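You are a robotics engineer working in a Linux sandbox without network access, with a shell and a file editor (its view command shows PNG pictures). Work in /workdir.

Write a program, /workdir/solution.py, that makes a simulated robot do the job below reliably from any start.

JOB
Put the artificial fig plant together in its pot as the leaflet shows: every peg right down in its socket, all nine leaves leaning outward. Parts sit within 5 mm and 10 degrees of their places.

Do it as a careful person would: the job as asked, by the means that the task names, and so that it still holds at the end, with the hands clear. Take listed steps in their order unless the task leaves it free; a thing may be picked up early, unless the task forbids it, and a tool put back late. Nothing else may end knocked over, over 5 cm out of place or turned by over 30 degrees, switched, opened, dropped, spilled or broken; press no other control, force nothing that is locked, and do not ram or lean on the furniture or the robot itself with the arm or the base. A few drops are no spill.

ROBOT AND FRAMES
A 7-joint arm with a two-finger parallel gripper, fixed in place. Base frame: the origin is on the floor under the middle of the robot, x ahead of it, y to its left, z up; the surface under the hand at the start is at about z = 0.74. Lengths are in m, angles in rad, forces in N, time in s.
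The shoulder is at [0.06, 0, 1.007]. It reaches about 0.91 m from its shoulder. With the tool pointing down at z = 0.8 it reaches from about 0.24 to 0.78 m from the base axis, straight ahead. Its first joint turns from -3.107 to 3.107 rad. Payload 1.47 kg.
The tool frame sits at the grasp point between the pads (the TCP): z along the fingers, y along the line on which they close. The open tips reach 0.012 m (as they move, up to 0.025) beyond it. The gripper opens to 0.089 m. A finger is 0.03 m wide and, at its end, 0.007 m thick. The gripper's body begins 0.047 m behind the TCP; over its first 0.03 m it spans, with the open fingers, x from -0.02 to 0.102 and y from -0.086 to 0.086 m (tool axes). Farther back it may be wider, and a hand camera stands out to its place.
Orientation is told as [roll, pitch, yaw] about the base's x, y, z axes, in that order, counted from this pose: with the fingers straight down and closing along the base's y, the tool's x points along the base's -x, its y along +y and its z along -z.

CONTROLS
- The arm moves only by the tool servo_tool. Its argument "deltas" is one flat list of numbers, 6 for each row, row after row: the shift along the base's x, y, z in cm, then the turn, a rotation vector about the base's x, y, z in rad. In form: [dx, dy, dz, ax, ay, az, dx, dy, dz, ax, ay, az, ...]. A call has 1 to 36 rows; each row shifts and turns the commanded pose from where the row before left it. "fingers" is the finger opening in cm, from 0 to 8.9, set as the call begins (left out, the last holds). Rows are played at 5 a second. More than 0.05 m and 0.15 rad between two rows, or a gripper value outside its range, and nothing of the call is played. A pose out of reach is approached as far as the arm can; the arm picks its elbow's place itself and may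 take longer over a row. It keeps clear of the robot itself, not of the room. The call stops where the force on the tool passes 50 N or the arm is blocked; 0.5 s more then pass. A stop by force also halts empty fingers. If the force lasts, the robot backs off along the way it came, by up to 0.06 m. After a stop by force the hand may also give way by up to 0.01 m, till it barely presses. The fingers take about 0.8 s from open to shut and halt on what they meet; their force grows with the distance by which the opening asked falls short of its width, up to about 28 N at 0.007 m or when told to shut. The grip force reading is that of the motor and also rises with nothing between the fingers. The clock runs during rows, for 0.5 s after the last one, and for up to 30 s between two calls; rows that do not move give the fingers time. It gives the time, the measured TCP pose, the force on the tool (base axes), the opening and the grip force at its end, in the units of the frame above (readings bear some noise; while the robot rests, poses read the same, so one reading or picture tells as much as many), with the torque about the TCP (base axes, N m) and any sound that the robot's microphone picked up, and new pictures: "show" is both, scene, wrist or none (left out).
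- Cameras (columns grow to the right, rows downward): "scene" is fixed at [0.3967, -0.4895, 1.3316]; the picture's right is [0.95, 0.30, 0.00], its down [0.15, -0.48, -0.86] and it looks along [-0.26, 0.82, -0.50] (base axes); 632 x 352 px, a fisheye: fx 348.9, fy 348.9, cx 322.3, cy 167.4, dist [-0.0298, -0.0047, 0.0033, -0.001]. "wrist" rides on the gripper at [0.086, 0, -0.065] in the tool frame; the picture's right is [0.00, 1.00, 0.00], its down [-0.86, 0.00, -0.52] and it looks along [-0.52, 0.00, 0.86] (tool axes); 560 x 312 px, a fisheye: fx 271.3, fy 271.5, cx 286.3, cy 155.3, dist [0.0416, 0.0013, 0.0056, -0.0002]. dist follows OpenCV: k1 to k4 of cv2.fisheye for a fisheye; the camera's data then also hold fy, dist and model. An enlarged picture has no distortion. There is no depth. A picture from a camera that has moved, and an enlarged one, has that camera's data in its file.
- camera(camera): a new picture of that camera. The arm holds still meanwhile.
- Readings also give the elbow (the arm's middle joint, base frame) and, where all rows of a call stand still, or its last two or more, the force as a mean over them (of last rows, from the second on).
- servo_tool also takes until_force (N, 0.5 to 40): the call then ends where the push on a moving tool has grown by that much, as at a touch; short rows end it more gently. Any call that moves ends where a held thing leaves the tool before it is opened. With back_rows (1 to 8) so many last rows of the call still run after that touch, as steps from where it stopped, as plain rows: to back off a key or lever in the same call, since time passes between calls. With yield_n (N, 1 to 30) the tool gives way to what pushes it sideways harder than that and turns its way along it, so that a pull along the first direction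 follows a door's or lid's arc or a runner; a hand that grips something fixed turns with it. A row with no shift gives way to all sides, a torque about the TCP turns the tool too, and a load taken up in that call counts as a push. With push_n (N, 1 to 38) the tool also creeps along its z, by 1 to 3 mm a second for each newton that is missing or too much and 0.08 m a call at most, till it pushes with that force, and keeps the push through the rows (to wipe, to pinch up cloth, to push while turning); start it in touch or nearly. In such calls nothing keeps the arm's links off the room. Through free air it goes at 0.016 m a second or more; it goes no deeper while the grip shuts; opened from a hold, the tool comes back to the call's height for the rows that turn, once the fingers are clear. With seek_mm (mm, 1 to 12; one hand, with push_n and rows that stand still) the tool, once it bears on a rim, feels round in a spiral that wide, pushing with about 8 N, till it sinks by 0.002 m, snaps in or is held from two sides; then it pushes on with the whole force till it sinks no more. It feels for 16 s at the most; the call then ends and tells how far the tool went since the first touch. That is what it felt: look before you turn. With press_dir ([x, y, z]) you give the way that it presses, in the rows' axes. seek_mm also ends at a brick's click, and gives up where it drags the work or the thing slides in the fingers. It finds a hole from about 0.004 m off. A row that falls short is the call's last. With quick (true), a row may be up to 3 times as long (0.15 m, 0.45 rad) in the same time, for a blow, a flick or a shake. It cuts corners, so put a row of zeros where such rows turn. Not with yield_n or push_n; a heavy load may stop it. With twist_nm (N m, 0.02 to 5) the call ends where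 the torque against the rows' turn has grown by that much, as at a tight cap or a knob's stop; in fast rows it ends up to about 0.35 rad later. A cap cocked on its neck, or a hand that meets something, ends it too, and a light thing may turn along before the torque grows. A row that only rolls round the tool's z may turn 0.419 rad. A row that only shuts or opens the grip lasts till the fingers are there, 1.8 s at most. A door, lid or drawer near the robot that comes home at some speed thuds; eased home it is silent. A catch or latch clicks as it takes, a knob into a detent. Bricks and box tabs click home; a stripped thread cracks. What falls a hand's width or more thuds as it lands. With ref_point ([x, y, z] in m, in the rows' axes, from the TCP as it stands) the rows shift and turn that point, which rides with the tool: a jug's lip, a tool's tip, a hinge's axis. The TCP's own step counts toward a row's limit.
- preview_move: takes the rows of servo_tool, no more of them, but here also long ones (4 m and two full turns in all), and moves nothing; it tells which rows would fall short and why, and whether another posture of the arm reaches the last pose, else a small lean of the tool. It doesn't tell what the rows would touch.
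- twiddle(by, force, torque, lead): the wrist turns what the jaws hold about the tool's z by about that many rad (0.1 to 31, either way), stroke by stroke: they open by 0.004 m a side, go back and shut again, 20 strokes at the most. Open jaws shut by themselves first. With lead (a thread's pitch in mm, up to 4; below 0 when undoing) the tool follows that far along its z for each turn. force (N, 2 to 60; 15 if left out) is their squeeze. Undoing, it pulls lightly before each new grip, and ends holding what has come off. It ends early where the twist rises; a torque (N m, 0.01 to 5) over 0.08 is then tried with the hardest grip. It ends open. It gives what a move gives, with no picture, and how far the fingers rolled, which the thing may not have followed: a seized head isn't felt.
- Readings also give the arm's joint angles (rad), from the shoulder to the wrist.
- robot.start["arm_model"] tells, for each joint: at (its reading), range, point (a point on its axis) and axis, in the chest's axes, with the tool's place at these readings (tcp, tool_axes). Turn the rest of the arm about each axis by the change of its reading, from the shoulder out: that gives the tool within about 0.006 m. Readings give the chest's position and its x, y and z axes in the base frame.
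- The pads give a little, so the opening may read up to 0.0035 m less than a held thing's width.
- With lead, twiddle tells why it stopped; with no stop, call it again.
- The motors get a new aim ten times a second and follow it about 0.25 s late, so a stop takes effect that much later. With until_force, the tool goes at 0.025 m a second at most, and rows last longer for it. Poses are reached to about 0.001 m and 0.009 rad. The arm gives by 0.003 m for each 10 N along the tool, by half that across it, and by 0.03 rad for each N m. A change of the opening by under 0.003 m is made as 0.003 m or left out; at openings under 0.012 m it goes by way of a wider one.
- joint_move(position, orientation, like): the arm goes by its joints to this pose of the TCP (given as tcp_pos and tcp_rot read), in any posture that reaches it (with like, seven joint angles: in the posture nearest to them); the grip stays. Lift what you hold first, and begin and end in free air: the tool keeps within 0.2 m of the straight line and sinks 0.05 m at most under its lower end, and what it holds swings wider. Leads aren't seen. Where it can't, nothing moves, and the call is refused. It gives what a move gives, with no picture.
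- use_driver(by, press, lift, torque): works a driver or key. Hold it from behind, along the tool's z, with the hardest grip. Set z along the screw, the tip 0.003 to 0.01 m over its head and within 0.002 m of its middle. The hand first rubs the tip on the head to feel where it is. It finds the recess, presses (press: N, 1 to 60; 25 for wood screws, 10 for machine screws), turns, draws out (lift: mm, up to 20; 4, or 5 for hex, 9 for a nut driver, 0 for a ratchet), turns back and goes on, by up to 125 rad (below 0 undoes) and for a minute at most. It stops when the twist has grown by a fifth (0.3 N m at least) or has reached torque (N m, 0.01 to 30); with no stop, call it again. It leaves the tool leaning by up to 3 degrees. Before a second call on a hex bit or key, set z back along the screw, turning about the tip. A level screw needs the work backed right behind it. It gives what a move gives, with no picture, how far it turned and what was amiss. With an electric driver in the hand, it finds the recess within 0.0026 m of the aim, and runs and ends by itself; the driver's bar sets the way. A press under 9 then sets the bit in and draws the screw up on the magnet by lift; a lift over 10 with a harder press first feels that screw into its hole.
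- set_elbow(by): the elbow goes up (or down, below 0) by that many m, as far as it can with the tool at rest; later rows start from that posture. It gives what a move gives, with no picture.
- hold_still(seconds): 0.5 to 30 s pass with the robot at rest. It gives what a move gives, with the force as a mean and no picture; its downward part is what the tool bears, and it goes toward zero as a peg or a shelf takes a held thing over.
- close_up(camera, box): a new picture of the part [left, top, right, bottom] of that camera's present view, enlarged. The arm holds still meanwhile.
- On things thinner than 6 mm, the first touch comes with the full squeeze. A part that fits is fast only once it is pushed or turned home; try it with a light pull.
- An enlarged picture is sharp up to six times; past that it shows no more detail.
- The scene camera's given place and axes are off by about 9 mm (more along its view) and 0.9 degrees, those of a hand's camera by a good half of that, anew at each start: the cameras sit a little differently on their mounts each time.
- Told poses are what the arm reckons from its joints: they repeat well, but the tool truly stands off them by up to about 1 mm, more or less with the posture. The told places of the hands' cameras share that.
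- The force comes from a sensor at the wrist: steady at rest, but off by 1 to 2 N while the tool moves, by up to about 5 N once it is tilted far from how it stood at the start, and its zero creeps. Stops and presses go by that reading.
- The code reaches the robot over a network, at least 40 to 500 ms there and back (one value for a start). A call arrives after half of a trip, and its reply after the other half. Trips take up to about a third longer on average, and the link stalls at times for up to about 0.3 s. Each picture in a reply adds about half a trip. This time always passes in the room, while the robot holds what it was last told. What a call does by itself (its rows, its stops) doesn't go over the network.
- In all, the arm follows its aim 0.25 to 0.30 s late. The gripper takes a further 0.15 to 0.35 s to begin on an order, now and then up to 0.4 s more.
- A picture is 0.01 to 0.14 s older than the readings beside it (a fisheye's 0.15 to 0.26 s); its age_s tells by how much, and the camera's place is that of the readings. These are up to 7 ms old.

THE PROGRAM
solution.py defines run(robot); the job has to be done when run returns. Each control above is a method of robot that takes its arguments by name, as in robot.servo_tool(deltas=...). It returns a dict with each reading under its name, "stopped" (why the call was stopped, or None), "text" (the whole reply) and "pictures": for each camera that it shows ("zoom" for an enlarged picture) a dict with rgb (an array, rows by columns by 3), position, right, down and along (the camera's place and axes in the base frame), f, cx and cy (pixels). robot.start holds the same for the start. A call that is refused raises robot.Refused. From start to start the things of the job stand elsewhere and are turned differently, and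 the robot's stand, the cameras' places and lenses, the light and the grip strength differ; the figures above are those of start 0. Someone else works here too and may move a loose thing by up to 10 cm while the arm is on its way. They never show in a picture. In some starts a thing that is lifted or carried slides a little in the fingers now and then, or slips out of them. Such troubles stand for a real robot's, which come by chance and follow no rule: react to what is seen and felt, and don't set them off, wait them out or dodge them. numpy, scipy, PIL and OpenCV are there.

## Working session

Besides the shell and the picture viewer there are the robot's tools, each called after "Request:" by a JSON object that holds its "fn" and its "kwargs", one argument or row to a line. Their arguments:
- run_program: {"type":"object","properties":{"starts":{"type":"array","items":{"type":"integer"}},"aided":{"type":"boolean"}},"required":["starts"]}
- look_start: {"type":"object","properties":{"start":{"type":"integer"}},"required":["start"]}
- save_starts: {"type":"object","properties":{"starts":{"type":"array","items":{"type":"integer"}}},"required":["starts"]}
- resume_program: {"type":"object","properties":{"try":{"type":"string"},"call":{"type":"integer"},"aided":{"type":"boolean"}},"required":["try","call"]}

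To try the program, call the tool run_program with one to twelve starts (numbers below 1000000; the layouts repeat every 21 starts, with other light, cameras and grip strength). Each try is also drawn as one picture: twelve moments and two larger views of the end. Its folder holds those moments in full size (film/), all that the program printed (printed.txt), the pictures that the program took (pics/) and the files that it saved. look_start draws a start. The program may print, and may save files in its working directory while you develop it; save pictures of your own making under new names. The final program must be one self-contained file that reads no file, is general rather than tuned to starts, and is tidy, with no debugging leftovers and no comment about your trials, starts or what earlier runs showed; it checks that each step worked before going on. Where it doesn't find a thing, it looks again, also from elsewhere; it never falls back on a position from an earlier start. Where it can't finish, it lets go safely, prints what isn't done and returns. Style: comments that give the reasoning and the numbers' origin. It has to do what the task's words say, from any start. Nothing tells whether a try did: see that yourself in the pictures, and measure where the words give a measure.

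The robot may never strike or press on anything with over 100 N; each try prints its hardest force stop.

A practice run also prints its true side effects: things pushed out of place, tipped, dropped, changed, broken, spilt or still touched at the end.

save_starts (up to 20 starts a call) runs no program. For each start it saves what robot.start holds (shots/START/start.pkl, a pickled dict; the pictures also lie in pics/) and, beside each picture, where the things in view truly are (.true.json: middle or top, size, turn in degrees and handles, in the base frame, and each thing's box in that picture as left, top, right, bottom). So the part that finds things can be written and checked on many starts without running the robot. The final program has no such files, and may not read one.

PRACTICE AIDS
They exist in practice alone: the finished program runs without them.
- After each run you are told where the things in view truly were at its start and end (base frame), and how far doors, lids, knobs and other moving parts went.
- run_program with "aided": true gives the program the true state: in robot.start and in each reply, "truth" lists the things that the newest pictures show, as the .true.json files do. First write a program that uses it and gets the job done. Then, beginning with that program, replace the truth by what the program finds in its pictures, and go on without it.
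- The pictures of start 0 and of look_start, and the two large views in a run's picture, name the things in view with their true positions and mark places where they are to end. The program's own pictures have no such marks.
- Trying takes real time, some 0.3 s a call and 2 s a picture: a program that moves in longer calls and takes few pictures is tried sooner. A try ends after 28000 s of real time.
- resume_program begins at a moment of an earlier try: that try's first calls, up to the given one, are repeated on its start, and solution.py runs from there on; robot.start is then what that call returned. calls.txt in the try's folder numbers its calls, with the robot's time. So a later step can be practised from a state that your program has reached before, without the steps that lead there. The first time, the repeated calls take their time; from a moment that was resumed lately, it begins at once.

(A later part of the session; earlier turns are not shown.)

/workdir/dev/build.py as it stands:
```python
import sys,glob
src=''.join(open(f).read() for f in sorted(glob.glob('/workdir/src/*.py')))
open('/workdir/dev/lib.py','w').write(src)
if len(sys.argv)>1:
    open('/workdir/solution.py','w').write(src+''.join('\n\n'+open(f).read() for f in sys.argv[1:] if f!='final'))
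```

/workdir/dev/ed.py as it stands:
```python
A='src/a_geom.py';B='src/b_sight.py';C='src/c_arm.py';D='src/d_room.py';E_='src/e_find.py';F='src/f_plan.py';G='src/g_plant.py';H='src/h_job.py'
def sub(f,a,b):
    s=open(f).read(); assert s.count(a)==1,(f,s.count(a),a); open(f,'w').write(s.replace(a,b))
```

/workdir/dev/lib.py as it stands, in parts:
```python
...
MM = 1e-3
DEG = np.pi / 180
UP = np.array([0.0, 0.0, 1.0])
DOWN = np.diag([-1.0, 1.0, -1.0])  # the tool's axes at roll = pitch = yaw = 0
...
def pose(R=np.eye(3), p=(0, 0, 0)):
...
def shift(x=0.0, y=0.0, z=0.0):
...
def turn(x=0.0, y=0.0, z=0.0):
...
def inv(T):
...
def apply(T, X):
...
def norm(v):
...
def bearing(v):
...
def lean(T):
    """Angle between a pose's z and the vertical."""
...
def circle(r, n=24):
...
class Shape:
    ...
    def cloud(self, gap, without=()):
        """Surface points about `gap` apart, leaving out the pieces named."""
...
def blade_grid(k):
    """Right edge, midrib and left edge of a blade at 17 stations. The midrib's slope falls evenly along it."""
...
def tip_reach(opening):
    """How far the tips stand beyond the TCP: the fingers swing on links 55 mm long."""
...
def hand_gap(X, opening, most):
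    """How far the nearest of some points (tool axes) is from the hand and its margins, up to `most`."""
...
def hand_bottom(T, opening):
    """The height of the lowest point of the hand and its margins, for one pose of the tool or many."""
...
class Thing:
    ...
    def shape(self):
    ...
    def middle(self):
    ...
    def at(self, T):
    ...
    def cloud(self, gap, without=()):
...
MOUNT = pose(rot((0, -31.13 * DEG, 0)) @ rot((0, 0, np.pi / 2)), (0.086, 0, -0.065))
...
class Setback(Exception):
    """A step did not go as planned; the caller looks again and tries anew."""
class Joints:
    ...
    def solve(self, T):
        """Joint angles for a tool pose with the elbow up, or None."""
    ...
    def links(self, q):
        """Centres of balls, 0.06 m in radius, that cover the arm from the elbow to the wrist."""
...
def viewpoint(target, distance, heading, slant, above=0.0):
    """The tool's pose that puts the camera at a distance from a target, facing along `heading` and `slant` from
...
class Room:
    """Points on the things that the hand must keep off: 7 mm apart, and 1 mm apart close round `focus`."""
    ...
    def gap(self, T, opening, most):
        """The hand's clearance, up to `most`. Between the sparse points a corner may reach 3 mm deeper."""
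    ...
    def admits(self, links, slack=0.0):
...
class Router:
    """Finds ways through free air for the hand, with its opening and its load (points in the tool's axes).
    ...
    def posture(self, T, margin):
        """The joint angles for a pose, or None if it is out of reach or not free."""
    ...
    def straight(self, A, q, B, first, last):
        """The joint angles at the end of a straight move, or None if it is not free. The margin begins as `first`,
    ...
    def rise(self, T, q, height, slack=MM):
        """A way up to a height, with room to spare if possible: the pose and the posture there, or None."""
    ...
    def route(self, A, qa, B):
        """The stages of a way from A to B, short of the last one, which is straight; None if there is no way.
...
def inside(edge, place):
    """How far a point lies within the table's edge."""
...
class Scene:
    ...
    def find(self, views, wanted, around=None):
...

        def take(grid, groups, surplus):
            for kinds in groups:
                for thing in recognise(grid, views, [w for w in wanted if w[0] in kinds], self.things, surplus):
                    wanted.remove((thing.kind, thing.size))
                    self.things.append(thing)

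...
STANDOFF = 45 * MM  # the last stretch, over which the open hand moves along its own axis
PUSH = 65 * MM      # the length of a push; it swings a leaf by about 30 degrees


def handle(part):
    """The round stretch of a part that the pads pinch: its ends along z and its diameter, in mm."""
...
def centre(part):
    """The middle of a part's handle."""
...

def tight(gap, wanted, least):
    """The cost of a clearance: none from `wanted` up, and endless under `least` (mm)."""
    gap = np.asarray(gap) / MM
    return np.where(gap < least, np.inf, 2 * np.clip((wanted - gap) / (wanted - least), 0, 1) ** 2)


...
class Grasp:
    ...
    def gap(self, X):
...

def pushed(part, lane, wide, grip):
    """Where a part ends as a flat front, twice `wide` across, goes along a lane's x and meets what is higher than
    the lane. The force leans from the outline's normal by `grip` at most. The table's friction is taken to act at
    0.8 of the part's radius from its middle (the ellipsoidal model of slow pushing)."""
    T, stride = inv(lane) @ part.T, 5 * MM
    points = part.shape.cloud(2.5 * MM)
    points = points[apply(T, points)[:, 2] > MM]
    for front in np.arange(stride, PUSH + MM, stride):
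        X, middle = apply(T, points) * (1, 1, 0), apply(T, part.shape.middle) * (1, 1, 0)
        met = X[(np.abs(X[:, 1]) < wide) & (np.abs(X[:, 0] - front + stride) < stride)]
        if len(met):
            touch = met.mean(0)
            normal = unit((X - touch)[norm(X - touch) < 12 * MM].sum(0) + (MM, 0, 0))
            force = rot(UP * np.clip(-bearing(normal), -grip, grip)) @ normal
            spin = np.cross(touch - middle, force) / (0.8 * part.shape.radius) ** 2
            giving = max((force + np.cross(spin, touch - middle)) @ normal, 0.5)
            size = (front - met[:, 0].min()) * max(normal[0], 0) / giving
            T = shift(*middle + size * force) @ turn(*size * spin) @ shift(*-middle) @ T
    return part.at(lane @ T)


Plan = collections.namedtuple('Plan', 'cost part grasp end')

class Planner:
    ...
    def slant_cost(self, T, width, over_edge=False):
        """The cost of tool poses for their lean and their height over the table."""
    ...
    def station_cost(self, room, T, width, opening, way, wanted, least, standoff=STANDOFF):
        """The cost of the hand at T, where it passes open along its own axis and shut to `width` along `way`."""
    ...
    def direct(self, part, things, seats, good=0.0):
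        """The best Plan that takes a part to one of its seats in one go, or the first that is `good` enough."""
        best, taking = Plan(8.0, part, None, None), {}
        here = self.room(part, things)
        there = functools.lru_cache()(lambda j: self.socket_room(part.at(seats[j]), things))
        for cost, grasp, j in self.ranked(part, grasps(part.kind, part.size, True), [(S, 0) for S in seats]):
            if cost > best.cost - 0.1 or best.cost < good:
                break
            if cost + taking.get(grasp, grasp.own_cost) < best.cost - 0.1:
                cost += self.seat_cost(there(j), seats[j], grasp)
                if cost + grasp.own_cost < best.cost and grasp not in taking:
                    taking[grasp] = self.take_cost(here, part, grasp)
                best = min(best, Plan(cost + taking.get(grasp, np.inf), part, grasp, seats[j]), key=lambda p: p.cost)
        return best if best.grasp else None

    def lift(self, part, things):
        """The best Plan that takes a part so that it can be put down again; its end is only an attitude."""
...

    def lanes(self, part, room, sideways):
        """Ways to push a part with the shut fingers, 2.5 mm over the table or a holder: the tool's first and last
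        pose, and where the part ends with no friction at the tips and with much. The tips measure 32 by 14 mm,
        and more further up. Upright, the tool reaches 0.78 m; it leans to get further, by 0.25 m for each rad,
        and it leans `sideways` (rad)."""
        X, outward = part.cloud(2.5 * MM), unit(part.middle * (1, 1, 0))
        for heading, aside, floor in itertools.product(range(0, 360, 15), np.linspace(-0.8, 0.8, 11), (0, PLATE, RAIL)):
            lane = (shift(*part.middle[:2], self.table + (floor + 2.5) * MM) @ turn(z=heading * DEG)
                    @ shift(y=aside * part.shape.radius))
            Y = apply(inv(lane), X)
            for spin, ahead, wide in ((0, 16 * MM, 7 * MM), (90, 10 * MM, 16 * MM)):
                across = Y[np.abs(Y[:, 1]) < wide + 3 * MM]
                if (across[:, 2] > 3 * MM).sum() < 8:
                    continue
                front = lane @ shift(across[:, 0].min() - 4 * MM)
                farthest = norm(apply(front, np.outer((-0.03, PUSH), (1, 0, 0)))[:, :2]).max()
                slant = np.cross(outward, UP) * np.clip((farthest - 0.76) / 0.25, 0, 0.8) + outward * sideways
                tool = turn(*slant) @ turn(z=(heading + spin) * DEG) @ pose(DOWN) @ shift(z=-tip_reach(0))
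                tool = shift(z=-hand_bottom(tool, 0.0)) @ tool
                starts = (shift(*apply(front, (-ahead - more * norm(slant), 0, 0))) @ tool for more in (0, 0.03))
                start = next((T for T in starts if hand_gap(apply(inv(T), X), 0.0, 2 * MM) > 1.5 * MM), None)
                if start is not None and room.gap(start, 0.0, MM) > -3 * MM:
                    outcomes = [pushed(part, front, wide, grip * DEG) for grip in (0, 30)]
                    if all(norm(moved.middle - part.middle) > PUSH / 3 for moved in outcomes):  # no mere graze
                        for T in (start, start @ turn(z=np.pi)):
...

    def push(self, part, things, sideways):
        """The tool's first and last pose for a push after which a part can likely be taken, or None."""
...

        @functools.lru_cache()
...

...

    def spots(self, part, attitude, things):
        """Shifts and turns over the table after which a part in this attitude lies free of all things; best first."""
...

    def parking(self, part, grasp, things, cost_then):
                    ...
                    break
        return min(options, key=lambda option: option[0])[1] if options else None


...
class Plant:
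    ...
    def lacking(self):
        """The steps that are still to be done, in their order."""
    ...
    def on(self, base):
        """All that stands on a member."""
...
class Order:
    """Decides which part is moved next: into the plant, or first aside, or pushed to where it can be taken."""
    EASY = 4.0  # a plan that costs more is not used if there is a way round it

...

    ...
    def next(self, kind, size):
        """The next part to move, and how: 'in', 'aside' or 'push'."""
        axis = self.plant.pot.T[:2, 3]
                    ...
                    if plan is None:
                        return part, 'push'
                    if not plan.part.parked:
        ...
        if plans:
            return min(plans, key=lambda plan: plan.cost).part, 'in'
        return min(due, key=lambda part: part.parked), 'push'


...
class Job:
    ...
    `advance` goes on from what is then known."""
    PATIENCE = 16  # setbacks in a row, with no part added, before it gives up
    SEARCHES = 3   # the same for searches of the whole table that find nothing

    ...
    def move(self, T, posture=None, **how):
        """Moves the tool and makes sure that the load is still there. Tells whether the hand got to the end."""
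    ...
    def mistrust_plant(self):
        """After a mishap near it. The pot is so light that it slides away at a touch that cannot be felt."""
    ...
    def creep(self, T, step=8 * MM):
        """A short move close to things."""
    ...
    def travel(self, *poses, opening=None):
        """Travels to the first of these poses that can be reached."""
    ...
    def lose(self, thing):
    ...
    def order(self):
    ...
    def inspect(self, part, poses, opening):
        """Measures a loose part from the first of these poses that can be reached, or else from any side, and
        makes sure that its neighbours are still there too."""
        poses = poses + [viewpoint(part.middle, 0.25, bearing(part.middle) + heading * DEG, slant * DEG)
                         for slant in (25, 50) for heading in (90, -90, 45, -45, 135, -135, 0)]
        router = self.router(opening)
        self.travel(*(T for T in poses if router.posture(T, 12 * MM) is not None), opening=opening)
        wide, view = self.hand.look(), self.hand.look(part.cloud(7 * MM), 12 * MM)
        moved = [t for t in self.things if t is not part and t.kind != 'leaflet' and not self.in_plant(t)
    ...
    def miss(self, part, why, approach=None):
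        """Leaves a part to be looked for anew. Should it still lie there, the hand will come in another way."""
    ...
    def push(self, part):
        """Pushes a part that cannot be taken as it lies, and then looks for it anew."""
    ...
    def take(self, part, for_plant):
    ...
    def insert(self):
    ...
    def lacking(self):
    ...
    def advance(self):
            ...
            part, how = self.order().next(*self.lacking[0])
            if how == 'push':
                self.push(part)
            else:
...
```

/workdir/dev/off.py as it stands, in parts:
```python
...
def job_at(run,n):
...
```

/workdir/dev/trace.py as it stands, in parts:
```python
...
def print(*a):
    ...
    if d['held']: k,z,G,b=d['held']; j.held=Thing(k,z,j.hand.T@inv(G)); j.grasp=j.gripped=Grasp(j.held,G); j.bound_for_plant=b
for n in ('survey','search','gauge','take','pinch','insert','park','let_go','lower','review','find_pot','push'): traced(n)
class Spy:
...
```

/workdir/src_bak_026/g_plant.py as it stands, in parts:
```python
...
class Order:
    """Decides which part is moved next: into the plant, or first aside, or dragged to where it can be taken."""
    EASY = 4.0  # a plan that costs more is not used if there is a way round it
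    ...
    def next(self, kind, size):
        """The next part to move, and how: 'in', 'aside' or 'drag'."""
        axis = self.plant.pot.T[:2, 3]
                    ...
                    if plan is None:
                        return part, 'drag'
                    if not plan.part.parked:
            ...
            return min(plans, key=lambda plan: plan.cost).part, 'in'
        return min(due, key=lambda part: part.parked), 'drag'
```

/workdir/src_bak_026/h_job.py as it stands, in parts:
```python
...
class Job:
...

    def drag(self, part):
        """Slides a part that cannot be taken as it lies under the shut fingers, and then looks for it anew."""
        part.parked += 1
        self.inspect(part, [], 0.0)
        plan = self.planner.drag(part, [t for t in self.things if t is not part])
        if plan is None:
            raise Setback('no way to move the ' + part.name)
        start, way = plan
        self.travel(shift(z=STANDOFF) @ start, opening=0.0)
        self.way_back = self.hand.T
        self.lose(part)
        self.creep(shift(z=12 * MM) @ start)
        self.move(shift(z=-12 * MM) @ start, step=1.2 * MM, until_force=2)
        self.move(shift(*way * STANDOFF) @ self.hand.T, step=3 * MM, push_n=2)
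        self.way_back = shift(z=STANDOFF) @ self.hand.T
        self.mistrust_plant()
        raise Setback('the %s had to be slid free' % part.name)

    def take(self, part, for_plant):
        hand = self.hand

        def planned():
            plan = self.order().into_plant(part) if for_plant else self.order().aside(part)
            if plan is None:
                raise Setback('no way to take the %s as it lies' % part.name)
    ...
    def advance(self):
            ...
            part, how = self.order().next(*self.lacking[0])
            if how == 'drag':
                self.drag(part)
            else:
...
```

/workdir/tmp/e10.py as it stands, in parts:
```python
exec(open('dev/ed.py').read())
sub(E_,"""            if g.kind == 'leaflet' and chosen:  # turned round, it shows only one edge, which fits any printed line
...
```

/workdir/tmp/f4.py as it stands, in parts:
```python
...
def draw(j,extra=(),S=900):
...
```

```bash
cd /workdir && cat > tmp/e11.py <<'EOF'
exec(open('dev/ed.py').read())
s=open(F).read()
a=s.index('def pushed('); b=s.index("Plan = collections")
s=s[:a]+'''def presses(part):
    """Tool poses with the shut fingers 5 mm over a part's midrib or axis, where it does not tip when it is pressed;
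    each with a cost. The tips measure 32 by 14 mm, and their lowest edge is what bears."""
    X, (low, high, _) = part.cloud(2.5 * MM), handle(part)
    spine = blade_grid(part.size)[3:14:2, 1] if part.kind == 'leaf' else np.linspace(UP * low, UP * high, 5)[1:-1]
    leans = [(0, 0), (0, 30), (0, 60)] + list(itertools.product((18, 36, 54), range(0, 360, 30)))
    for P, (slant, way), spin in itertools.product(apply(part.T, spine * MM), leans, range(0, 360, 90)):
        T = turn(z=way * DEG) @ turn(y=slant * DEG) @ turn(z=spin * DEG) @ pose(DOWN)
        edge = np.r_[np.clip(-10 * T[2, :2], -1, 1) * (12 * MM, 7 * MM), tip_reach(0)]
        T = shift(*P + UP * 0.03) @ T @ shift(*-edge)
        for _ in range(4):
            T = shift(z=-hand_gap(apply(inv(T), X), 0.0, 0.03)) @ T
        if norm(X - apply(T, edge)).min() < 13 * MM:  # else the hand has come down on some other end of the part
            yield (slant / 45) ** 2 + 20 * norm(P - part.middle), shift(z=5 * MM) @ T


'''+s[b:]
a=s.index('    def lanes('); b=s.index("    def spots(")
s=s[:a]+'''    def drags(self, part, things):
        """Ways to drag a part, cheapest first: the cost, the tool's first pose and the shift."""
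        room, others = Room(things, self.table), cKDTree(np.concatenate([t.cloud(2.5 * MM) for t in things]))
        router, axis = Router(self.joints, room, 0.0), next(t for t in things if t.kind == 'pot').middle

        def access(T):
            cost, back = self.station_cost(room, T, 0.0, 0.0, -T[:3, 2], 6, 1), T @ shift(z=-STANDOFF)
            return cost if cost < np.inf and router.rise(back, self.joints.solve(back), self.table + 0.3) else np.inf

        def touching(way):
            """How many of the part's points run into other things; not what it lies on."""
            gaps = others.query(part.cloud(2.5 * MM) + way + UP * 5 * MM, distance_upper_bound=2 * MM)[0]
            return np.isfinite(gaps).sum()

        starts = ((cost + access(T), T) for cost, T in sorted(presses(part), key=cheapest))
        starts = sorted(itertools.islice((start for start in starts if start[0] < np.inf), 50), key=cheapest)
        options = []
        for way in np.c_[np.r_[circle(0.06, 16), circle(0.13, 16)], np.zeros(32)]:
            end = centre(part) + way
            if inside(self.edge, part.middle + way) >= min(inside(self.edge, part.middle), part.shape.radius):
                # It should not run into anything, and its handle should end in the open, off the plant, in reach.
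                cost = (0.3 * max(map(touching, np.linspace(way / 13, way, 13)))
                        - 150 * min(room.distance(end + UP * 0.012), 0.05)
                        + 20 * max(0.3 - norm((end - axis)[:2]), 0) + 60 * max(norm(end[:2]) - 0.75, 0))
                options += itertools.islice(
                    ((cost + more, T, way) for more, T in starts if access(shift(*way) @ T) < np.inf
                     and router.straight(T, self.joints.solve(T), shift(*way) @ T, MM, MM) is not None), 1)
        return sorted(options, key=cheapest)

    def drag(self, part, things):
        """The tool's first pose and the shift for a drag after which a part can likely be taken, or None."""
        options = []
        for cost, start, way in self.drags(part, things)[:12]:
            plan = self.lift(part.at(shift(*way) @ part.T), things)
            options.append((cost + (plan.cost if plan else 20), (start, way)))
        return min(options, key=cheapest)[1] if options else None

'''+s[b:]
open(F,'w').write(s)
sub(F,"PUSH = 65 * MM      # the length of a push; it swings a leaf by about 30 degrees\n","")
sub(F,"def tight(gap,",'''def cheapest(option):
    """The key for sorting options that begin with their cost."""
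    return option[0]


def tight(gap,''')
sub(F,"return min(options, key=lambda option: option[0])[1] if options else None","return min(options, key=cheapest)[1] if options else None")
s=open(F).read(); s=s.replace("key=lambda p: p.cost","key=cheapest"); open(F,'w').write(s)
sub(G,"or pushed to where","or dragged to where"); sub(G,"'aside' or 'push'","'aside' or 'drag'"); sub(G,"return part, 'push'","return part, 'drag'"); sub(G,"part.parked), 'push'","part.parked), 'drag'")
sub(G,"min(plans, key=lambda plan: plan.cost)","min(plans, key=cheapest)")
s=open(H).read()
a=s.index('    def push('); b=s.index("    def take(")
s=s[:a]+'''    def drag(self, part):
        """Presses lightly on a part that cannot be taken as it lies, drags it away and then looks for it anew."""
        hand = self.hand
        part.parked += 1
        socketed = part.kind in ('leaf', 'bud') and lean(part.T) < 12 * DEG
        plan = None if socketed else self.planner.drag(part, [t for t in self.things if t is not part])
        if plan is None:
            if part.parked > 1:
                self.lose(part)
            raise Setback('no way to move the ' + part.name)
        start, way = plan
        self.inspect(part, [start @ shift(z=-2 * STANDOFF)], 0.0)
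        self.travel(start @ shift(z=-STANDOFF), opening=0.0)
        self.way_back = hand.T
        self.creep(start)
        self.move(shift(z=self.table - hand_bottom(start, 0.0) - MM) @ start, step=1.2 * MM, rest=1, until_force=3)
        self.move(shift(*way - UP * MM) @ hand.T, step=5 * MM, rest=1, until_force=12)
        self.move(shift(z=8 * MM) @ hand.T, rest=1)
        self.way_back = hand.T @ shift(z=-STANDOFF)
        part.T = shift(*way) @ part.T
        self.mistrust_plant()
        self.miss(part, 'the %s had to be dragged free', start)

'''+s[b:]
open(H,'w').write(s)
sub(H,"""            if how == 'push':
                self.push(part)""","""            if how == 'drag':
                self.drag(part)""")
sub(H,"PATIENCE = 16 ","PATIENCE = 24 ")
sub(H,"""        poses = poses + [viewpoint(part.middle, 0.25, bearing(part.middle) + heading * DEG, slant * DEG)
                         for slant in (25, 50) for heading in (90, -90, 45, -45, 135, -135, 0)]
        router = self.router(opening)
        self.travel(*(T for T in poses if router.posture(T, 12 * MM) is not None), opening=opening)
""","""        router, room = self.router(opening), Room([t for t in self.things if t is not part], self.table)
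        sides = [viewpoint(part.middle, distance, bearing(part.middle) + heading * DEG, slant * DEG)
                 for distance in (0.25, 0.42) for slant in (25, 50) for heading in (90, -90, 45, -45, 135, -135, 0)]
        sides.sort(key=lambda T: room.distance(np.linspace(part.middle, (T @ MOUNT)[:3, 3], 30)[5:]) < 10 * MM)
        self.travel(*(T for T in poses + sides if router.posture(T, 12 * MM) is not None), opening=opening)
""")
sub(H,"from the first of these poses that can be reached, or else from any side, and\n        makes sure that its neighbours are still there too.","from the first of these poses that can be reached, or else from a side on which\n        nothing hides it, and makes sure that its neighbours are still there too.")
EOF
python tmp/e11.py && sed -i "s/'find_pot','push'/'find_pot','drag'/" dev/trace.py && python dev/build.py && awk 'length>120' src/*.py
cat > tmp/f7.py <<'EOF'
import sys; sys.path.insert(0,'/workdir/tmp')
from f4 import *
ims=[]
for a in sys.argv[1:]:
    run,n=a.split(':'); j=job_at(run,int(n)); part,how=j.order().next(*j.lacking[0]); P=j.planner; extra=[]
    for it in range(3):
        things=[t for t in j.things if t is not part]
        t0=time.time(); p=P.drag(part,things); print(a,part.name,how,part.middle.round(2),p and (p[0][:3,3].round(3),p[1].round(3),p[0][:3,2].round(2)),round(time.time()-t0,1))
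        if not p: break
        j.hand.reply['joint angles']=j.hand.joints.solve(j.hand.T)
        print('   route',j.router().route(j.hand.T,j.hand.q,p[0]@shift(z=-STANDOFF)) is not None)
        extra+=[(part.cloud(2.5*MM),(255,100,255)),(np.linspace(apply(p[0],UP*0.025),apply(p[0],UP*-0.2),200),(255,0,0))]
        part.T=shift(*p[1])@part.T; part,how=j.order().next(*j.lacking[0]); print('   then',part.name,how)
        if how!='drag': break
    im=draw(j,extra,S=900); ims.append(im[50:700])
while len(ims)%2: ims.append(ims[0]*0+255)
cv2.imwrite('tmp/a.png',np.vstack([np.hstack(ims[k:k+2]) for k in range(0,len(ims),2)]))
EOF
python tmp/f7.py 042_start137:930 042_start137:1482 042_start139:815 042_start141:620
```

```text
042_start137:930 medium leaf drag [ 0.61 -0.22  0.76] (array([ 0.588, -0.245,  0.777]), array([-0.  , -0.13,  0.  ]), array([ 0.27,  0.15, -0.95])) 6.5
   route True
   then medium leaf aside
042_start137:1482 medium leaf drag [ 0.63 -0.19  0.76] (array([ 0.632, -0.198,  0.775]), array([-0.  , -0.13,  0.  ]), array([ 0.29,  0.51, -0.81])) 7.4
   route True
   then medium leaf aside
042_start139:815 medium leaf drag [0.66 0.42 0.76] None 2.9Traceback (most recent call last):
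  File "/workdir/tmp/f7.py", line 5, in <module>
    run,n=a.split(':'); j=job_at(run,int(n)); part,how=j.order().next(*j.lacking[0]); P=j.planner; extra=[]
                                                       ~~~~~~~~~~~~~~^^^^^^^^^^^^^^^
  File "/workdir/dev/lib.py", line 1854, in next
    return min(due, key=lambda part: part.parked), 'drag'
           ~~~^^^^^^^^^^^^^^^^^^^^^^^^^^^^^^^^^^^
ValueError: min() iterable argument is empty
```

```bash
cd /workdir && ls runs/042_start141/state_* | sed 's/.*state_//; s/.pkl//' | sort -n | tail -12 | tr '\n' ' '; dev/lg 042_start141 "Setback|PUSH" 150 | tail -14
cat > tmp/f12.py <<'EOF'
import sys; sys.path.insert(0,'/workdir/tmp')
from f4 import *
j=job_at(sys.argv[1],int(sys.argv[2])); part,how=j.order().next(*j.lacking[0]); P=j.planner
things=[t for t in j.things if t is not part]; room=Room(things,j.table); c=collections.Counter(); best=[]
for cost,T in presses(part):
    g=min(room.gap(T@shift(z=-b),0.0,6*MM) for b in (0,0.02,0.045))
    if g<MM: c['gap']+=1; continue
    q=P.joints.solve(T)
    if q is None: c['ik']+=1; continue
    L=P.joints.links(q); d=room.distance(L); best.append((round(d,3),round(cost,2),T[:3,2].round(2).tolist(),int(room.tree.query(L)[0].argmin())))
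    if not room.admits(L): c['links']+=1; continue
    s=P.station_cost(room,T,0.0,0.0,-T[:3,2],6,1)
    if s==np.inf: c['station']+=1; continue
    back=T@shift(z=-STANDOFF); c['ok' if Router(P.joints,room,0.0).rise(back,P.joints.solve(back),j.table+0.3) else 'rise']+=1
print(c); print(*sorted(best)[::-1][:12],sep='\n')
EOF
python tmp/f12.py 042_start139 815
```

```text
464 488 508 528 539 560 587 598 620 629 638 659  913.2 #659 PUSH large leaf [0.57 0.802 0.766] tilt 149
 913.2 #659 >> Setback: no free way for the hand.
 913.2 #659 PUSH large leaf [0.57 0.802 0.766] tilt 149
 913.2 #659 >> Setback: no free way for the hand.
 913.2 #659 PUSH large leaf [0.57 0.802 0.766] tilt 149
 913.2 #659 >> Setback: no free way for the hand.
 913.2 #659 PUSH large leaf [0.57 0.802 0.766] tilt 149
 913.2 #659 >> Setback: no free way for the hand.
 913.2 #659 PUSH large leaf [0.57 0.802 0.766] tilt 149
 913.2 #659 >> Setback: no free way for the hand.
 913.2 #659 PUSH large leaf [0.57 0.802 0.766] tilt 149
 913.2 #659 >> Setback: no free way for the hand.
 913.2 #659 PUSH large leaf [0.57 0.802 0.766] tilt 149
 913.2 #659 >> Setback: no free way for the hand.
Counter({'gap': 668, 'ik': 140, 'links': 115})
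(np.float64(0.072), np.float64(1.83), [0.0, 0.81, -0.59], 8)
(np.float64(0.067), np.float64(1.54), [-0.29, 0.51, -0.81], 7)
(np.float64(0.067), np.float64(1.54), [-0.29, 0.51, -0.81], 7)
(np.float64(0.065), np.float64(1.75), [0.0, 0.81, -0.59], 8)
(np.float64(0.065), np.float64(1.54), [-0.29, 0.51, -0.81], 7)
(np.float64(0.064), np.float64(1.78), [-0.29, 0.51, -0.81], 8)
(np.float64(0.064), np.float64(1.78), [-0.29, 0.51, -0.81], 8)
(np.float64(0.063), np.float64(1.28), [-0.29, 0.51, -0.81], 7)
(np.float64(0.063), np.float64(1.28), [-0.29, 0.51, -0.81], 7)
(np.float64(0.061), np.float64(1.78), [-0.29, 0.51, -0.81], 8)
(np.float64(0.061), np.float64(1.78), [-0.29, 0.51, -0.81], 8)
(np.float64(0.061), np.float64(1.28), [-0.29, 0.51, -0.81], 7)
```

```bash
cd /workdir && ls runs/042_start139 | grep -v state_ | head -20; ls runs/042_start139/film; ls runs/042_start139/pics | head -5; cat start0/pics/000_scene.json | head -40 | tr -d '\n '; echo; python tmp/f7.py 042_start141:620 042_start141:659
```

```text
calls.txt
film
film.png
log.txt
pics
printed.txt
solution.py
start0.pkl
v001_65_survey_pot.jpg
v002_65_survey_holder.jpg
v003_65_survey_holder.jpg
v004_81_gauge_pot.jpg
v005_87_take_gravel_bed.jpg
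v006_90_take_gravel_bed.jpg
v007_92_take_gravel_bed.jpg
v008_94_take_gravel_bed.jpg
v009_97_pinch_gravel_bed.jpg
v010_102_insert_pot.jpg
v011_104_insert_pot.jpg
v012_106_lower_pot.jpg
00_0s.png
01_39s.png
02_92s.png
03_134s.png
04_192s.png
05_270s.png
06_376s.png
07_534s.png
08_731s.png
09_858s.png
10_1008s.png
11_1138s.png
000_scene.json
000_scene.png
000_wrist.json
000_wrist.png
006_wrist.json
{"position":[0.3967,-0.4895,1.3316],"right":[0.9542,0.299,0.0],"down":[0.1508,-0.4812,-0.8635],"along":[-0.2582,0.824,-0.5043],"f":348.9,"cx":322.3,"cy":167.4,"fy":348.9,"dist":[-0.0298,-0.0047,0.0033,-0.001],"model":"fisheye","age_s":0.199}Traceback (most recent call last):
  File "/workdir/tmp/f7.py", line 5, in <module>
    run,n=a.split(':'); j=job_at(run,int(n)); part,how=j.order().next(*j.lacking[0]); P=j.planner; extra=[]
                                                       ~~~~~~~~~~~~~~^^^^^^^^^^^^^^^
  File "/workdir/dev/lib.py", line 1854, in next
    return min(due, key=lambda part: part.parked), 'drag'
           ~~~^^^^^^^^^^^^^^^^^^^^^^^^^^^^^^^^^^^
ValueError: min() iterable argument is empty
```

```bash
cd /workdir && python tmp/f7.py 042_start141:659; python - <<'EOF'
import cv2,numpy as np,glob
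fs=sorted(glob.glob('/workdir/runs/042_start139/film/*.png'))
ims=[cv2.imread(f) for f in (fs[3],fs[6],fs[8],fs[11])]; print(ims[0].shape)
cv2.imwrite('/workdir/tmp/b.png',np.vstack([np.hstack(ims[:2]),np.hstack(ims[2:])]))
EOF
```

```text
042_start141:659 large leaf drag [0.55 0.74 0.77] (array([0.523, 0.682, 0.786]), array([-0.092, -0.092,  0.   ]), array([ 0.51,  0.29, -0.81])) 36.3
   route True
   then large leaf aside
(400, 640, 3)
```

View /workdir/tmp/b.png

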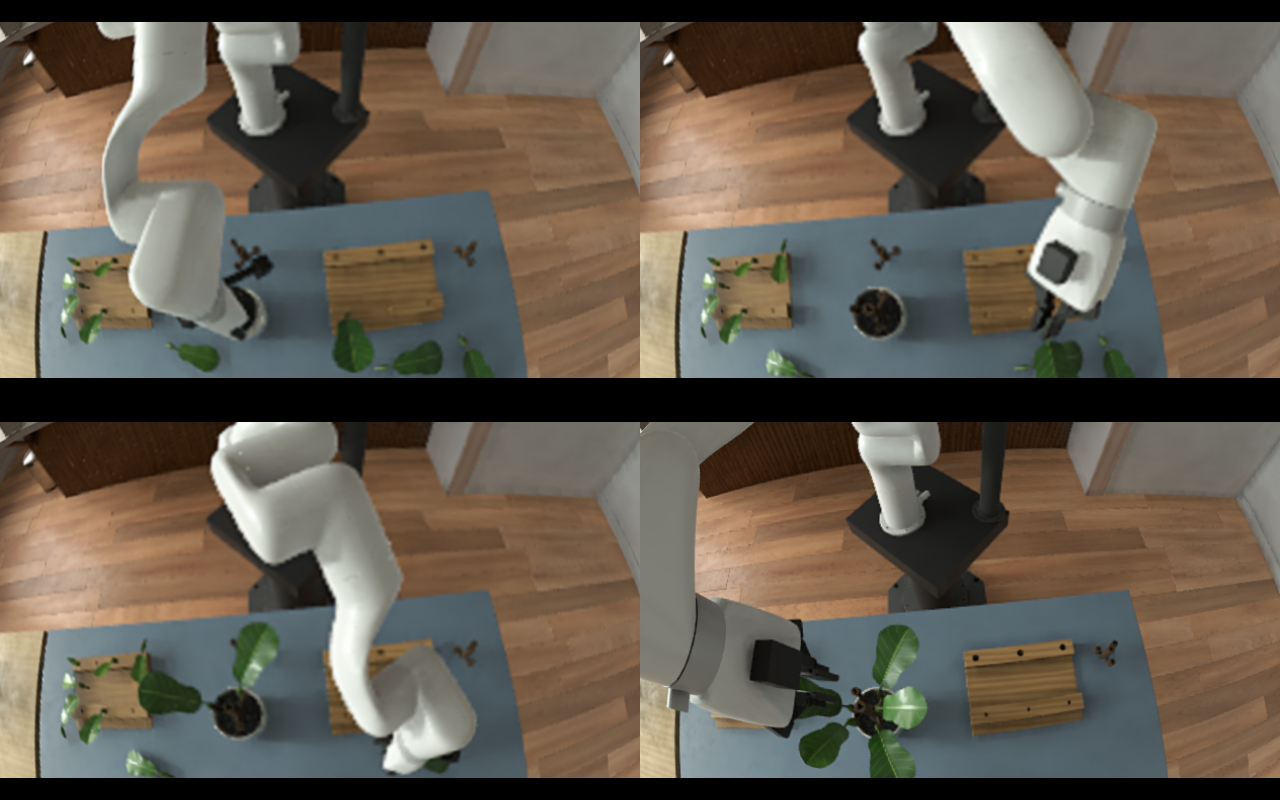

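```bash
cd /workdir && python - <<'EOF'
exec(open('dev/ed.py').read())
sub(F,"list(itertools.product((18, 36, 54), range(0, 360, 30)))","list(itertools.product((16, 32, 48, 63), range(0, 360, 20)))")
EOF
python dev/build.py; python tmp/f12.py 042_start139 815;  python tmp/f7.py 042_start139:815 042_start137:930
```

```text
Counter({'gap': 1288, 'ik': 236, 'links': 229, 'ok': 3, 'station': 2, 'rise': 1})
(np.float64(0.095), np.float64(2.6), [-0.15, 0.88, -0.45], 7)
(np.float64(0.094), np.float64(2.86), [-0.15, 0.88, -0.45], 8)
(np.float64(0.091), np.float64(2.35), [0.15, 0.88, -0.45], 8)
(np.float64(0.091), np.float64(2.27), [0.15, 0.88, -0.45], 8)
(np.float64(0.085), np.float64(2.37), [-0.15, 0.88, -0.45], 7)
(np.float64(0.078), np.float64(2.27), [-0.15, 0.88, -0.45], 7)
(np.float64(0.074), np.float64(1.53), [-0.13, 0.73, -0.67], 7)
(np.float64(0.072), np.float64(2.35), [-0.15, 0.88, -0.45], 6)
(np.float64(0.071), np.float64(2.35), [-0.15, 0.88, -0.45], 7)
(np.float64(0.071), np.float64(2.35), [-0.15, 0.88, -0.45], 7)
(np.float64(0.071), np.float64(2.35), [-0.15, 0.88, -0.45], 6)
(np.float64(0.066), np.float64(1.14), [-0.26, 0.46, -0.85], 7)
042_start139:815 medium leaf drag [0.66 0.42 0.76] None 6.6
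042_start137:930 medium leaf drag [ 0.61 -0.22  0.76] (array([ 0.588, -0.244,  0.777]), array([-0.  , -0.13,  0.  ]), array([ 0.14,  0.24, -0.96])) 7.6
   route True
   then medium leaf aside
```

```bash
cd /workdir && cat > tmp/f13.py <<'EOF'
import sys; sys.path.insert(0,'/workdir/tmp')
from f4 import *
j=job_at(sys.argv[1],int(sys.argv[2])); part,how=j.order().next(*j.lacking[0]); P=j.planner
things=[t for t in j.things if t is not part]; room=Room(things,j.table); R=Router(P.joints,room,0.0)
def why(T):
    g=min(room.gap(T@shift(z=-b),0.0,6*MM) for b in (0,0.02,0.045))
    if g<MM: return 'gap'
    q=P.joints.solve(T)
    if q is None: return 'ik'
    if not room.admits(P.joints.links(q)): return 'links'
    if P.station_cost(room,T,0.0,0.0,-T[:3,2],6,1)==np.inf: return 'stat'
    back=T@shift(z=-STANDOFF); return 'ok' if R.rise(back,P.joints.solve(back),j.table+0.3) else 'rise'
for cost,T in presses(part):
    if why(T)=='ok':
        print(T[:3,3].round(3),T[:3,2].round(2),T[:3,0].round(2),P.joints.solve(T).round(2))
        for r in (0.03,0.06,0.13): print(r,[why(shift(*w)@T) for w in circle(r,16)])
EOF
python tmp/f13.py 042_start139 815
```

```text
[0.672 0.393 0.767] [ 0.15  0.88 -0.45] [-0.98  0.17  0.  ] [-0.39  1.52  1.16  1.53 -0.22  0.26 -2.97]
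0.03 ['gap', 'gap', 'gap', 'gap', 'gap', 'rise', 'rise', 'gap', 'gap', 'gap', 'ok', 'ok', 'ok', 'ok', 'ok', 'ok']
0.06 ['gap', 'gap', 'gap', 'gap', 'gap', 'gap', 'gap', 'gap', 'gap', 'gap', 'gap', 'gap', 'gap', 'stat', 'stat', 'gap']
0.13 ['gap', 'gap', 'gap', 'gap', 'gap', 'gap', 'gap', 'gap', 'gap', 'gap', 'ok', 'gap', 'gap', 'gap', 'links', 'gap']
[0.659 0.397 0.765] [ 0.15  0.88 -0.45] [-0.98  0.17  0.  ] [-0.4   1.51  1.15  1.58 -0.21  0.22 -2.97]
0.03 ['ok', 'gap', 'gap', 'gap', 'links', 'gap', 'gap', 'gap', 'gap', 'gap', 'gap', 'ok', 'ok', 'ok', 'ok', 'ok']
0.06 ['gap', 'gap', 'gap', 'gap', 'gap', 'gap', 'gap', 'gap', 'gap', 'gap', 'gap', 'gap', 'gap', 'gap', 'stat', 'ok']
0.13 ['gap', 'gap', 'gap', 'gap', 'gap', 'gap', 'gap', 'gap', 'gap', 'gap', 'gap', 'gap', 'gap', 'gap', 'links', 'gap']
[0.639 0.407 0.77 ] [-0.15  0.88 -0.45] [-0.98 -0.17  0.  ] [-0.36  1.73  1.39  1.29 -0.55  0.79 -2.97]
0.03 ['stat', 'ok', 'ok', 'ok', 'ok', 'ok', 'gap', 'gap', 'gap', 'gap', 'stat', 'stat', 'stat', 'links', 'links', 'stat']
0.06 ['gap', 'gap', 'gap', 'gap', 'gap', 'rise', 'gap', 'gap', 'gap', 'gap', 'gap', 'stat', 'ok', 'ok', 'links', 'links']
0.13 ['gap', 'gap', 'gap', 'gap', 'gap', 'links', 'gap', 'gap', 'gap', 'gap', 'gap', 'gap', 'gap', 'ok', 'ik', 'gap']
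```

```bash
cd /workdir && python - <<'EOF'
exec(open('dev/ed.py').read())
sub(F,"""        for way in np.c_[np.r_[circle(0.06, 16), circle(0.13, 16)], np.zeros(32)]:
            end = centre(part) + way
""","""        for way in np.c_[np.concatenate([circle(length, 16) for length in (0.03, 0.07, 0.13)]), np.zeros(48)]:
            end = centre(part) + way
""")
sub(F,"""                # It should not run into anything, and its handle should end in the open, off the plant, in reach.
""","""                # It should not run into anything; its handle should end in the open, in reach, not behind the plant.
""")
sub(F,"20 * max(0.3 - norm((end - axis)[:2]), 0)","30 * max(0.3 - norm(end[:2] - behind).min(), 0)")
sub(F,"""        router, axis = Router(self.joints, room, 0.0), next(t for t in things if t.kind == 'pot').middle
""","""        router = Router(self.joints, room, 0.0)
        behind = np.outer(np.linspace(1, 2, 20), next(t for t in things if t.kind == 'pot').middle[:2])
""")
EOF
sed -i 's/range(3):/range(7):/' tmp/f7.py; python dev/build.py;  python tmp/f7.py 042_start139:815 042_start137:930; awk 'length>120' src/*.py
```

```text
042_start139:815 medium leaf drag [0.66 0.42 0.76] None 8.2
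042_start137:930 medium leaf drag [ 0.61 -0.22  0.76] (array([ 0.588, -0.244,  0.777]), array([-0.  , -0.13,  0.  ]), array([ 0.14,  0.24, -0.96])) 7.8
   route True
   then medium leaf aside
```

```bash
cd /workdir && cat >> tmp/f13.py <<'EOF'
        print([R.straight(T,P.joints.solve(T),shift(*w)@T,MM,MM) is not None for w in circle(0.03,16)], hand_bottom(T,0.0)-j.table, inside(P.edge,part.middle), part.shape.radius)
print(P.drags(part,things)[:3])
EOF
python tmp/f13.py 042_start139 815 | grep -v "^0\.[01]"
```

```text
[0.672 0.393 0.767] [ 0.15  0.88 -0.45] [-0.98  0.17  0.  ] [-0.39  1.52  1.16  1.53 -0.22  0.26 -2.97]
[False, False, False, False, False, False, False, False, False, False, False, False, False, False, False, False] -0.00861059565537936 0.24678498512231772 0.0664109804550422
[0.659 0.397 0.765] [ 0.15  0.88 -0.45] [-0.98  0.17  0.  ] [-0.4   1.51  1.15  1.58 -0.21  0.22 -2.97]
[False, False, False, False, False, False, False, False, False, False, False, False, False, False, False, False] -0.010338017272028988 0.24678498512231772 0.0664109804550422
[0.639 0.407 0.77 ] [-0.15  0.88 -0.45] [-0.98 -0.17  0.  ] [-0.36  1.73  1.39  1.29 -0.55  0.79 -2.97]
[False, False, False, False, False, False, False, False, False, False, False, False, False, False, False, False] -0.005598857860849682 0.24678498512231772 0.0664109804550422
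[]
```

```bash
cd /workdir && python - <<'EOF'
exec(open('dev/ed.py').read())
sub(F,"""            cost, back = self.station_cost(room, T, 0.0, 0.0, -T[:3, 2], 6, 1), T @ shift(z=-STANDOFF)
""","""            cost, back = self.slant_cost(T, 0.0), T @ shift(z=-STANDOFF)
            if cost < np.inf:
                cost += self.station_cost(room, T, 0.0, 0.0, -T[:3, 2], 6, 1)
""")
sub(F,"yield (slant / 45) ** 2 + 20 * norm(P - part.middle), shift(z=5 * MM) @ T","yield slant / 90 + 20 * norm(P - part.middle), shift(z=5 * MM) @ T")
EOF
python dev/build.py; python tmp/f7.py 042_start137:930 042_start141:659; cat dev/trace.py; cat dev/aid.py
```

```text
042_start137:930 medium leaf drag [ 0.61 -0.22  0.76] (array([ 0.588, -0.244,  0.777]), array([-0.  , -0.13,  0.  ]), array([ 0.14,  0.24, -0.96])) 7.8
   route True
   then medium leaf aside
042_start141:659 large leaf drag [0.55 0.74 0.77] (array([0.525, 0.682, 0.786]), array([-0.092, -0.092,  0.   ]), array([ 0.41,  0.34, -0.85])) 40.3
   route True
   then large leaf aside
# ---- development tracing: wraps the job's steps, logs fits and saves overlays
import traceback, builtins
JOB=[None]; LOGF=open('log.txt','w'); TRUTH={}
def L(*a):
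    j=JOB[0]; t=j.hand.reply.get('time',0) if j else 0
    LOGF.write('%6.1f #%d '%(t,NCALL[0])+' '.join(str(x) for x in a)+'\n'); LOGF.flush()
_print=print
def print(*a):
    L('>>',*a)
    if not str(a[0]).endswith(' is in.'): _print('%.0f'%JOB[0].hand.reply.get('time',0),*a)
NCALL=[0]; DEEP=[0]
_fit=fit
def fit(thing,views,others,sigma,reach,pivot=None,riders=(),**how):
    T0=thing.T; a=_fit(thing,views,others,sigma,reach,pivot,riders,**how)
    if not DEEP[0]:
        P=pose(p=thing.shape.middle) if pivot is None else pivot
        if thing.kind in('leaf','trunk','bud') and pivot is None: P=pose(p=UP*np.mean(handle(thing)[:2])*MM)
        L('   fit',thing.name,'r%.1f'%(reach/MM),'a %.2f'%a,[round(float(agreement([t])),2) for t in thing.traces] if len(views)>1 and not riders else '',six(inv(T0@P)@thing.T@P))
        v=views[-1]; v.tr=getattr(v,'tr',{}); v.tr[id(thing)]=thing.traces
        if not hasattr(v,'n'): NSHOT[0]+=1; v.n='v%03d_%d_%s_%s.jpg'%(NSHOT[0],NCALL[0],PHASE[0],thing.name.replace(' ','_'))
        cv2.imwrite(v.n,overlay(v,[t for tr in v.tr.values() for t in tr])[...,::-1],[1,80])
    return a
PHASE=['']
def quiet(cls,name):
    f=getattr(cls,name)
    def g(*a,**k):
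        DEEP[0]+=1
        try: return f(*a,**k)
        finally: DEEP[0]-=1
    setattr(cls,name,g)
quiet(Scene,'find'); quiet(Scene,'gone')
def gdesc(G):
    z=-G[:3,2]; y=G[:3,1]; psi=np.degrees(np.arctan2(-y[0],y[1])); zz=turn(z=-psi*DEG)[:3,:3]@z; return 'spin %.0f pitch %.0f'%(psi,np.degrees(np.arctan2(-zz[0],zz[2])))
def traced(name):
    f=getattr(Job,name)
    def g(self,*a,**k):
        PHASE[0]=name; t0=time.process_time(); L(name.upper(),*[x.name+' '+str(x.T[:3,3].round(3))+' tilt %.0f'%(lean(x.T)/DEG) if isinstance(x,Thing) else gdesc(x.G) if isinstance(x,Grasp) else '' if callable(x) else x for x in a])
        try: return f(self,*a,**k)
        finally:
            if name in('survey','search'): L('  things',*['%s %s %.0f;'%(t.name,t.middle.round(3),lean(t.T)/DEG) for t in self.things if not self.in_plant(t)],'missing',self.missing())
            if name in('survey','gauge'): L('  camera',six(self.hand.error),'told',(self.hand.told_mount[:3,3]/MM).round(2).tolist(),'table %.4f'%self.table)
            if name=='insert' and self.plant.parts: p=self.plant.parts[-1]; L('  sits',p.name,six(inv(p.seat)@p.sits),'lean %.1f'%(lean(p.T)/DEG))
            if name=='review': L('  reviewed',*['%s %s;'%(p.name,np.round(six(inv(p.seat)@p.sits),1).tolist()) for p in self.plant.parts])
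            if name=='gauge' and self.plant: L('  potyaw %.1f'%((bearing(self.plant.pot.T[:3,0])/DEG-60)%120),'true',POTYAW[0]%120)
            if name in('survey','search','gauge','insert','park','review'):
                pickle.dump(dump(self),open('state_%d.pkl'%NCALL[0],'wb'))
    setattr(Job,name,g)
_offset=Job.offset
def offset(self,reach):
    o=_offset(self,reach); L('   offset',np.round(o/MM,2).tolist(),'rot',np.round(six(inv(self.held.place)@self.held.T)[3:],1).tolist(),terr(self.held)); return o
def terr(part):
    c=[np.array(t['centre']) for t in SEEN[0] if part.name.split()[-1] in t['name']]
    if not c or part.kind!='leaf': return ''
    c=min(c,key=lambda c:norm(c-part.middle)); return 'terr %s'%np.round((apply(inv(part.T),c)-part.shape.middle)/MM,1).tolist()
SEEN=[[]]
Job.offset=offset
def dump(j):
    ix=lambda t:j.things.index(t)
    return j.scene and dict(told=j.hand.told_mount,error=j.hand.error,table=j.table,white=j.scene.white,edge=j.scene.edge,things=[(t.kind,t.size,t.T,t.parked) for t in j.things],clues=j.clues,T=j.hand.T,
                doubt=j.doubt,held=j.held and (j.held.kind,j.held.size,j.grasp.G,j.bound_for_plant),plant=j.plant and (ix(j.plant.pot) if j.plant.pot in j.things else None,[(ix(p),p.seat) for p in j.plant.parts if p in j.things]))
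def restore(j,d):
    j.hand.told_mount=d.get('told',MOUNT); j.hand.lens.place(j.hand); j.hand.T=j.hand.lens.tool; j.hand.error=d['error']; j.table=d['table']; s=j.scene=Scene.__new__(Scene); s.table,s.white,s.edge=d['table'],d['white'],d['edge']; s.things=[]; j.clues=d['clues']; j.doubt=d.get('doubt',False)
    for k,z,T,n in d['things']: s.things.append(Thing(k,z,T)); s.things[-1].parked=n
    if d['plant']:
        j.plant=Plant(s.things[d['plant'][0]]); j.planner=Planner(j.hand.joints,j.table,s.edge)
        for i,seat in d['plant'][1]: j.plant.attach(s.things[i],seat)
    if d['held']: k,z,G,b=d['held']; j.held=Thing(k,z,j.hand.T@inv(G)); j.grasp=j.gripped=Grasp(j.held,G); j.bound_for_plant=b
for n in ('survey','search','gauge','take','pinch','insert','park','let_go','lower','review','find_pot','drag'): traced(n)
class Spy:
    def __init__(s,r):
        s.r=r; s.start=r.start; s.Refused=r.Refused
        if STATE:
            d=pickle.loads(STATE); s.now=r.servo_tool(deltas=[0]*6,show='wrist'); s.start=dict(d['start0'],pictures=s.now['pictures'],width=s.now['width']); NCALL[0]=d['call']+1
    def __getattr__(s,n):
        f=getattr(s.r,n)
        def g(**k):
            try: rep=f(**k)
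            except s.Refused as e: L('   REFUSED',n,str(e)[:200],k); raise
            NCALL[0]+=1
            if n in('servo_tool','joint_move'):
                L('  ',n[:5],len(k.get('deltas',()))//6,{a:round(b,2) for a,b in k.items() if a in('fingers','until_force')},'p',rep['tcp_pos'],'F',rep['wrist_force'],'w',rep['width'],(rep['stopped'] or '')[:60],rep.get('sound') or '','q',np.round(rep['joint angles'],2).tolist(),*(['like',np.round(np.subtract(rep['joint angles'],k['like']),2).tolist()] if 'like' in k else []))
                Q[0]=rep['joint angles']
            if n=='servo_tool':
                CMD[0]=None if rep['stopped'] or CMD[0] is None else CMD[0]+np.reshape(k['deltas'],(-1,6))[:,:3].sum(0)/100
            if n=='joint_move': CMD[0]=None
            if n=='preview_move' and 'every row' not in rep['text']: L('   PREVIEW',rep['text'][:200],'q',Q[0])
            if n in('camera','close_up'):
                pic=next(iter(rep['pictures'].values())); R=np.array([pic['right'],pic['down'],pic['along']]).T; p=(pose(R,pic['position'])@inv(JOB[0].hand.told_mount))[:3,3]
                if CMD[0] is None: CMD[0]=p; L('    @ reset')
                else: L('    @',np.round((p-CMD[0])/MM,2).tolist(),'aim',np.round((p-JOB[0].hand.T[:3,3])/MM,2).tolist())
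            if n=='camera' and SAVE_WIDE: cv2.imwrite('w%04d.jpg'%NCALL[0],np.asarray(rep['pictures']['wrist']['rgb'])[::-1,::-1,::-1])
            if n=='camera': WIDE.append((NCALL[0],rep['pictures']['wrist'],JOB[0].hand.opening))
            if rep.get('truth'): SEEN[0]=rep['truth']
            for t in rep.get('truth') or []:
                if 'pot' in t['name']: POTYAW[0]=t['yaw']
                LAST[t.get('id',t['name'])]=t
                old=TRUTH.setdefault(t['name'],[]); c=np.array(t['centre'])
                if not any(norm(c-o)<0.004 for o in old): old.append(c); L('      truth',t['name'],t['centre'],t.get('tilt'))
            return rep
        return g
Q=[0]; CMD=[None]; POTYAW=[0]; LAST={}; SAVE_WIDE=False; WIDE=[]; STATE=None; STOP=99
_Job=Job; _run=run
class Job(_Job):
    def __init__(self,robot):
        JOB[0]=self; _Job.__init__(self,robot)
        if STATE: self.hand.reply=robot.now; restore(self,pickle.loads(STATE))
    def advance(self):
        if 14-len(self.lacking)>=STOP: raise KeyboardInterrupt
        try: _Job.advance(self)
        except (Setback,self.hand.robot.Refused): raise
        except Exception: L(traceback.format_exc()); _print(traceback.format_exc()[-900:]); raise
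def run(robot):
    t0=time.process_time(); spy=Spy(robot); pickle.dump({k:v for k,v in spy.start.items() if k not in('pictures','truth','text')},open('start0.pkl','wb'))
    try: _run(spy)
    except KeyboardInterrupt: pass
    except Exception: L(traceback.format_exc()); _print(traceback.format_exc()[-900:])
    pickle.dump(dict(wide=WIDE,start=robot.start,error=JOB[0].hand.error,told=JOB[0].hand.told_mount),open('wide.pkl','wb'))
# ---- development helpers
import pickle, time, os
def overlay(view,traces,z=1,flip=True):
    im=cv2.resize((255*(view.rgb/255.)**0.75).astype(np.uint8),None,fx=z,fy=z,interpolation=cv2.INTER_CUBIC)
    for t in traces:
        if t.vid==id(view):
            for u,h in zip(t.u,t.hits()):
                x,y=np.round((u+0.5)*z-0.5).astype(int); im[y:y+2,x:x+2]=(255,255,0) if h else (255,0,0)
    return np.ascontiguousarray(im[::-1,::-1] if flip else im)
NSHOT=[0]
_ti=Trace.__init__
def _tinit(self,view,*a): self.vid=id(view); _ti(self,view,*a)
Trace.__init__=_tinit
def shot(name,view,things=()):
    NSHOT[0]+=1
    cv2.imwrite('v%03d_%s.jpg'%(NSHOT[0],name.replace(' ','_')),overlay(view,[t for th in things for t in getattr(th,'traces',[])])[...,::-1])
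def six(T): return np.round(np.r_[T[:3,3]/MM,rotvec(T[:3,:3])/DEG],2).tolist()
def from_truth(t):
    n=t['name']; c=np.array(t['centre']); R=turn(z=t['yaw']*DEG)
    if 'leaflet' in n: return Thing('leaflet',None,shift(c[0],c[1],0.74)@R@turn(z=np.pi/2))
    if 'holder' in n: return Thing('holder',None,shift(c[0],c[1],0.74)@R@turn(z=np.pi/2))
    if 'pot' in n: return Thing('pot',None,shift(c[0],c[1],0.74)@R@turn(z=60*DEG))
    if 'gravel' in n: return Thing('gravel',None,shift(c[0],c[1],c[2]-0.008))
    if 'bud' in n: return Thing('bud',None,shift(c[0],c[1],c[2]-0.0185))
    if 'trunk' in n:
        th=Thing('trunk',LENGTHS.index(n.split()[0])); m=apply(turn(z=60*DEG),th.shape.corners); m=(m.min(0)+m.max(0))/2
        th.T=shift(*c)@R@shift(*-m)@turn(z=60*DEG); return th
    if 'leaf' in n:
        th=Thing('leaf',SIZES.index(n.split()[0])); th.T=shift(*c)@R@turn(y=t['tilt']*DEG)@shift(*-th.shape.middle); return th
Hand.error=property(lambda h:inv(MOUNT)@h.mount,lambda h,e:setattr(h,'mount',MOUNT@e))
```

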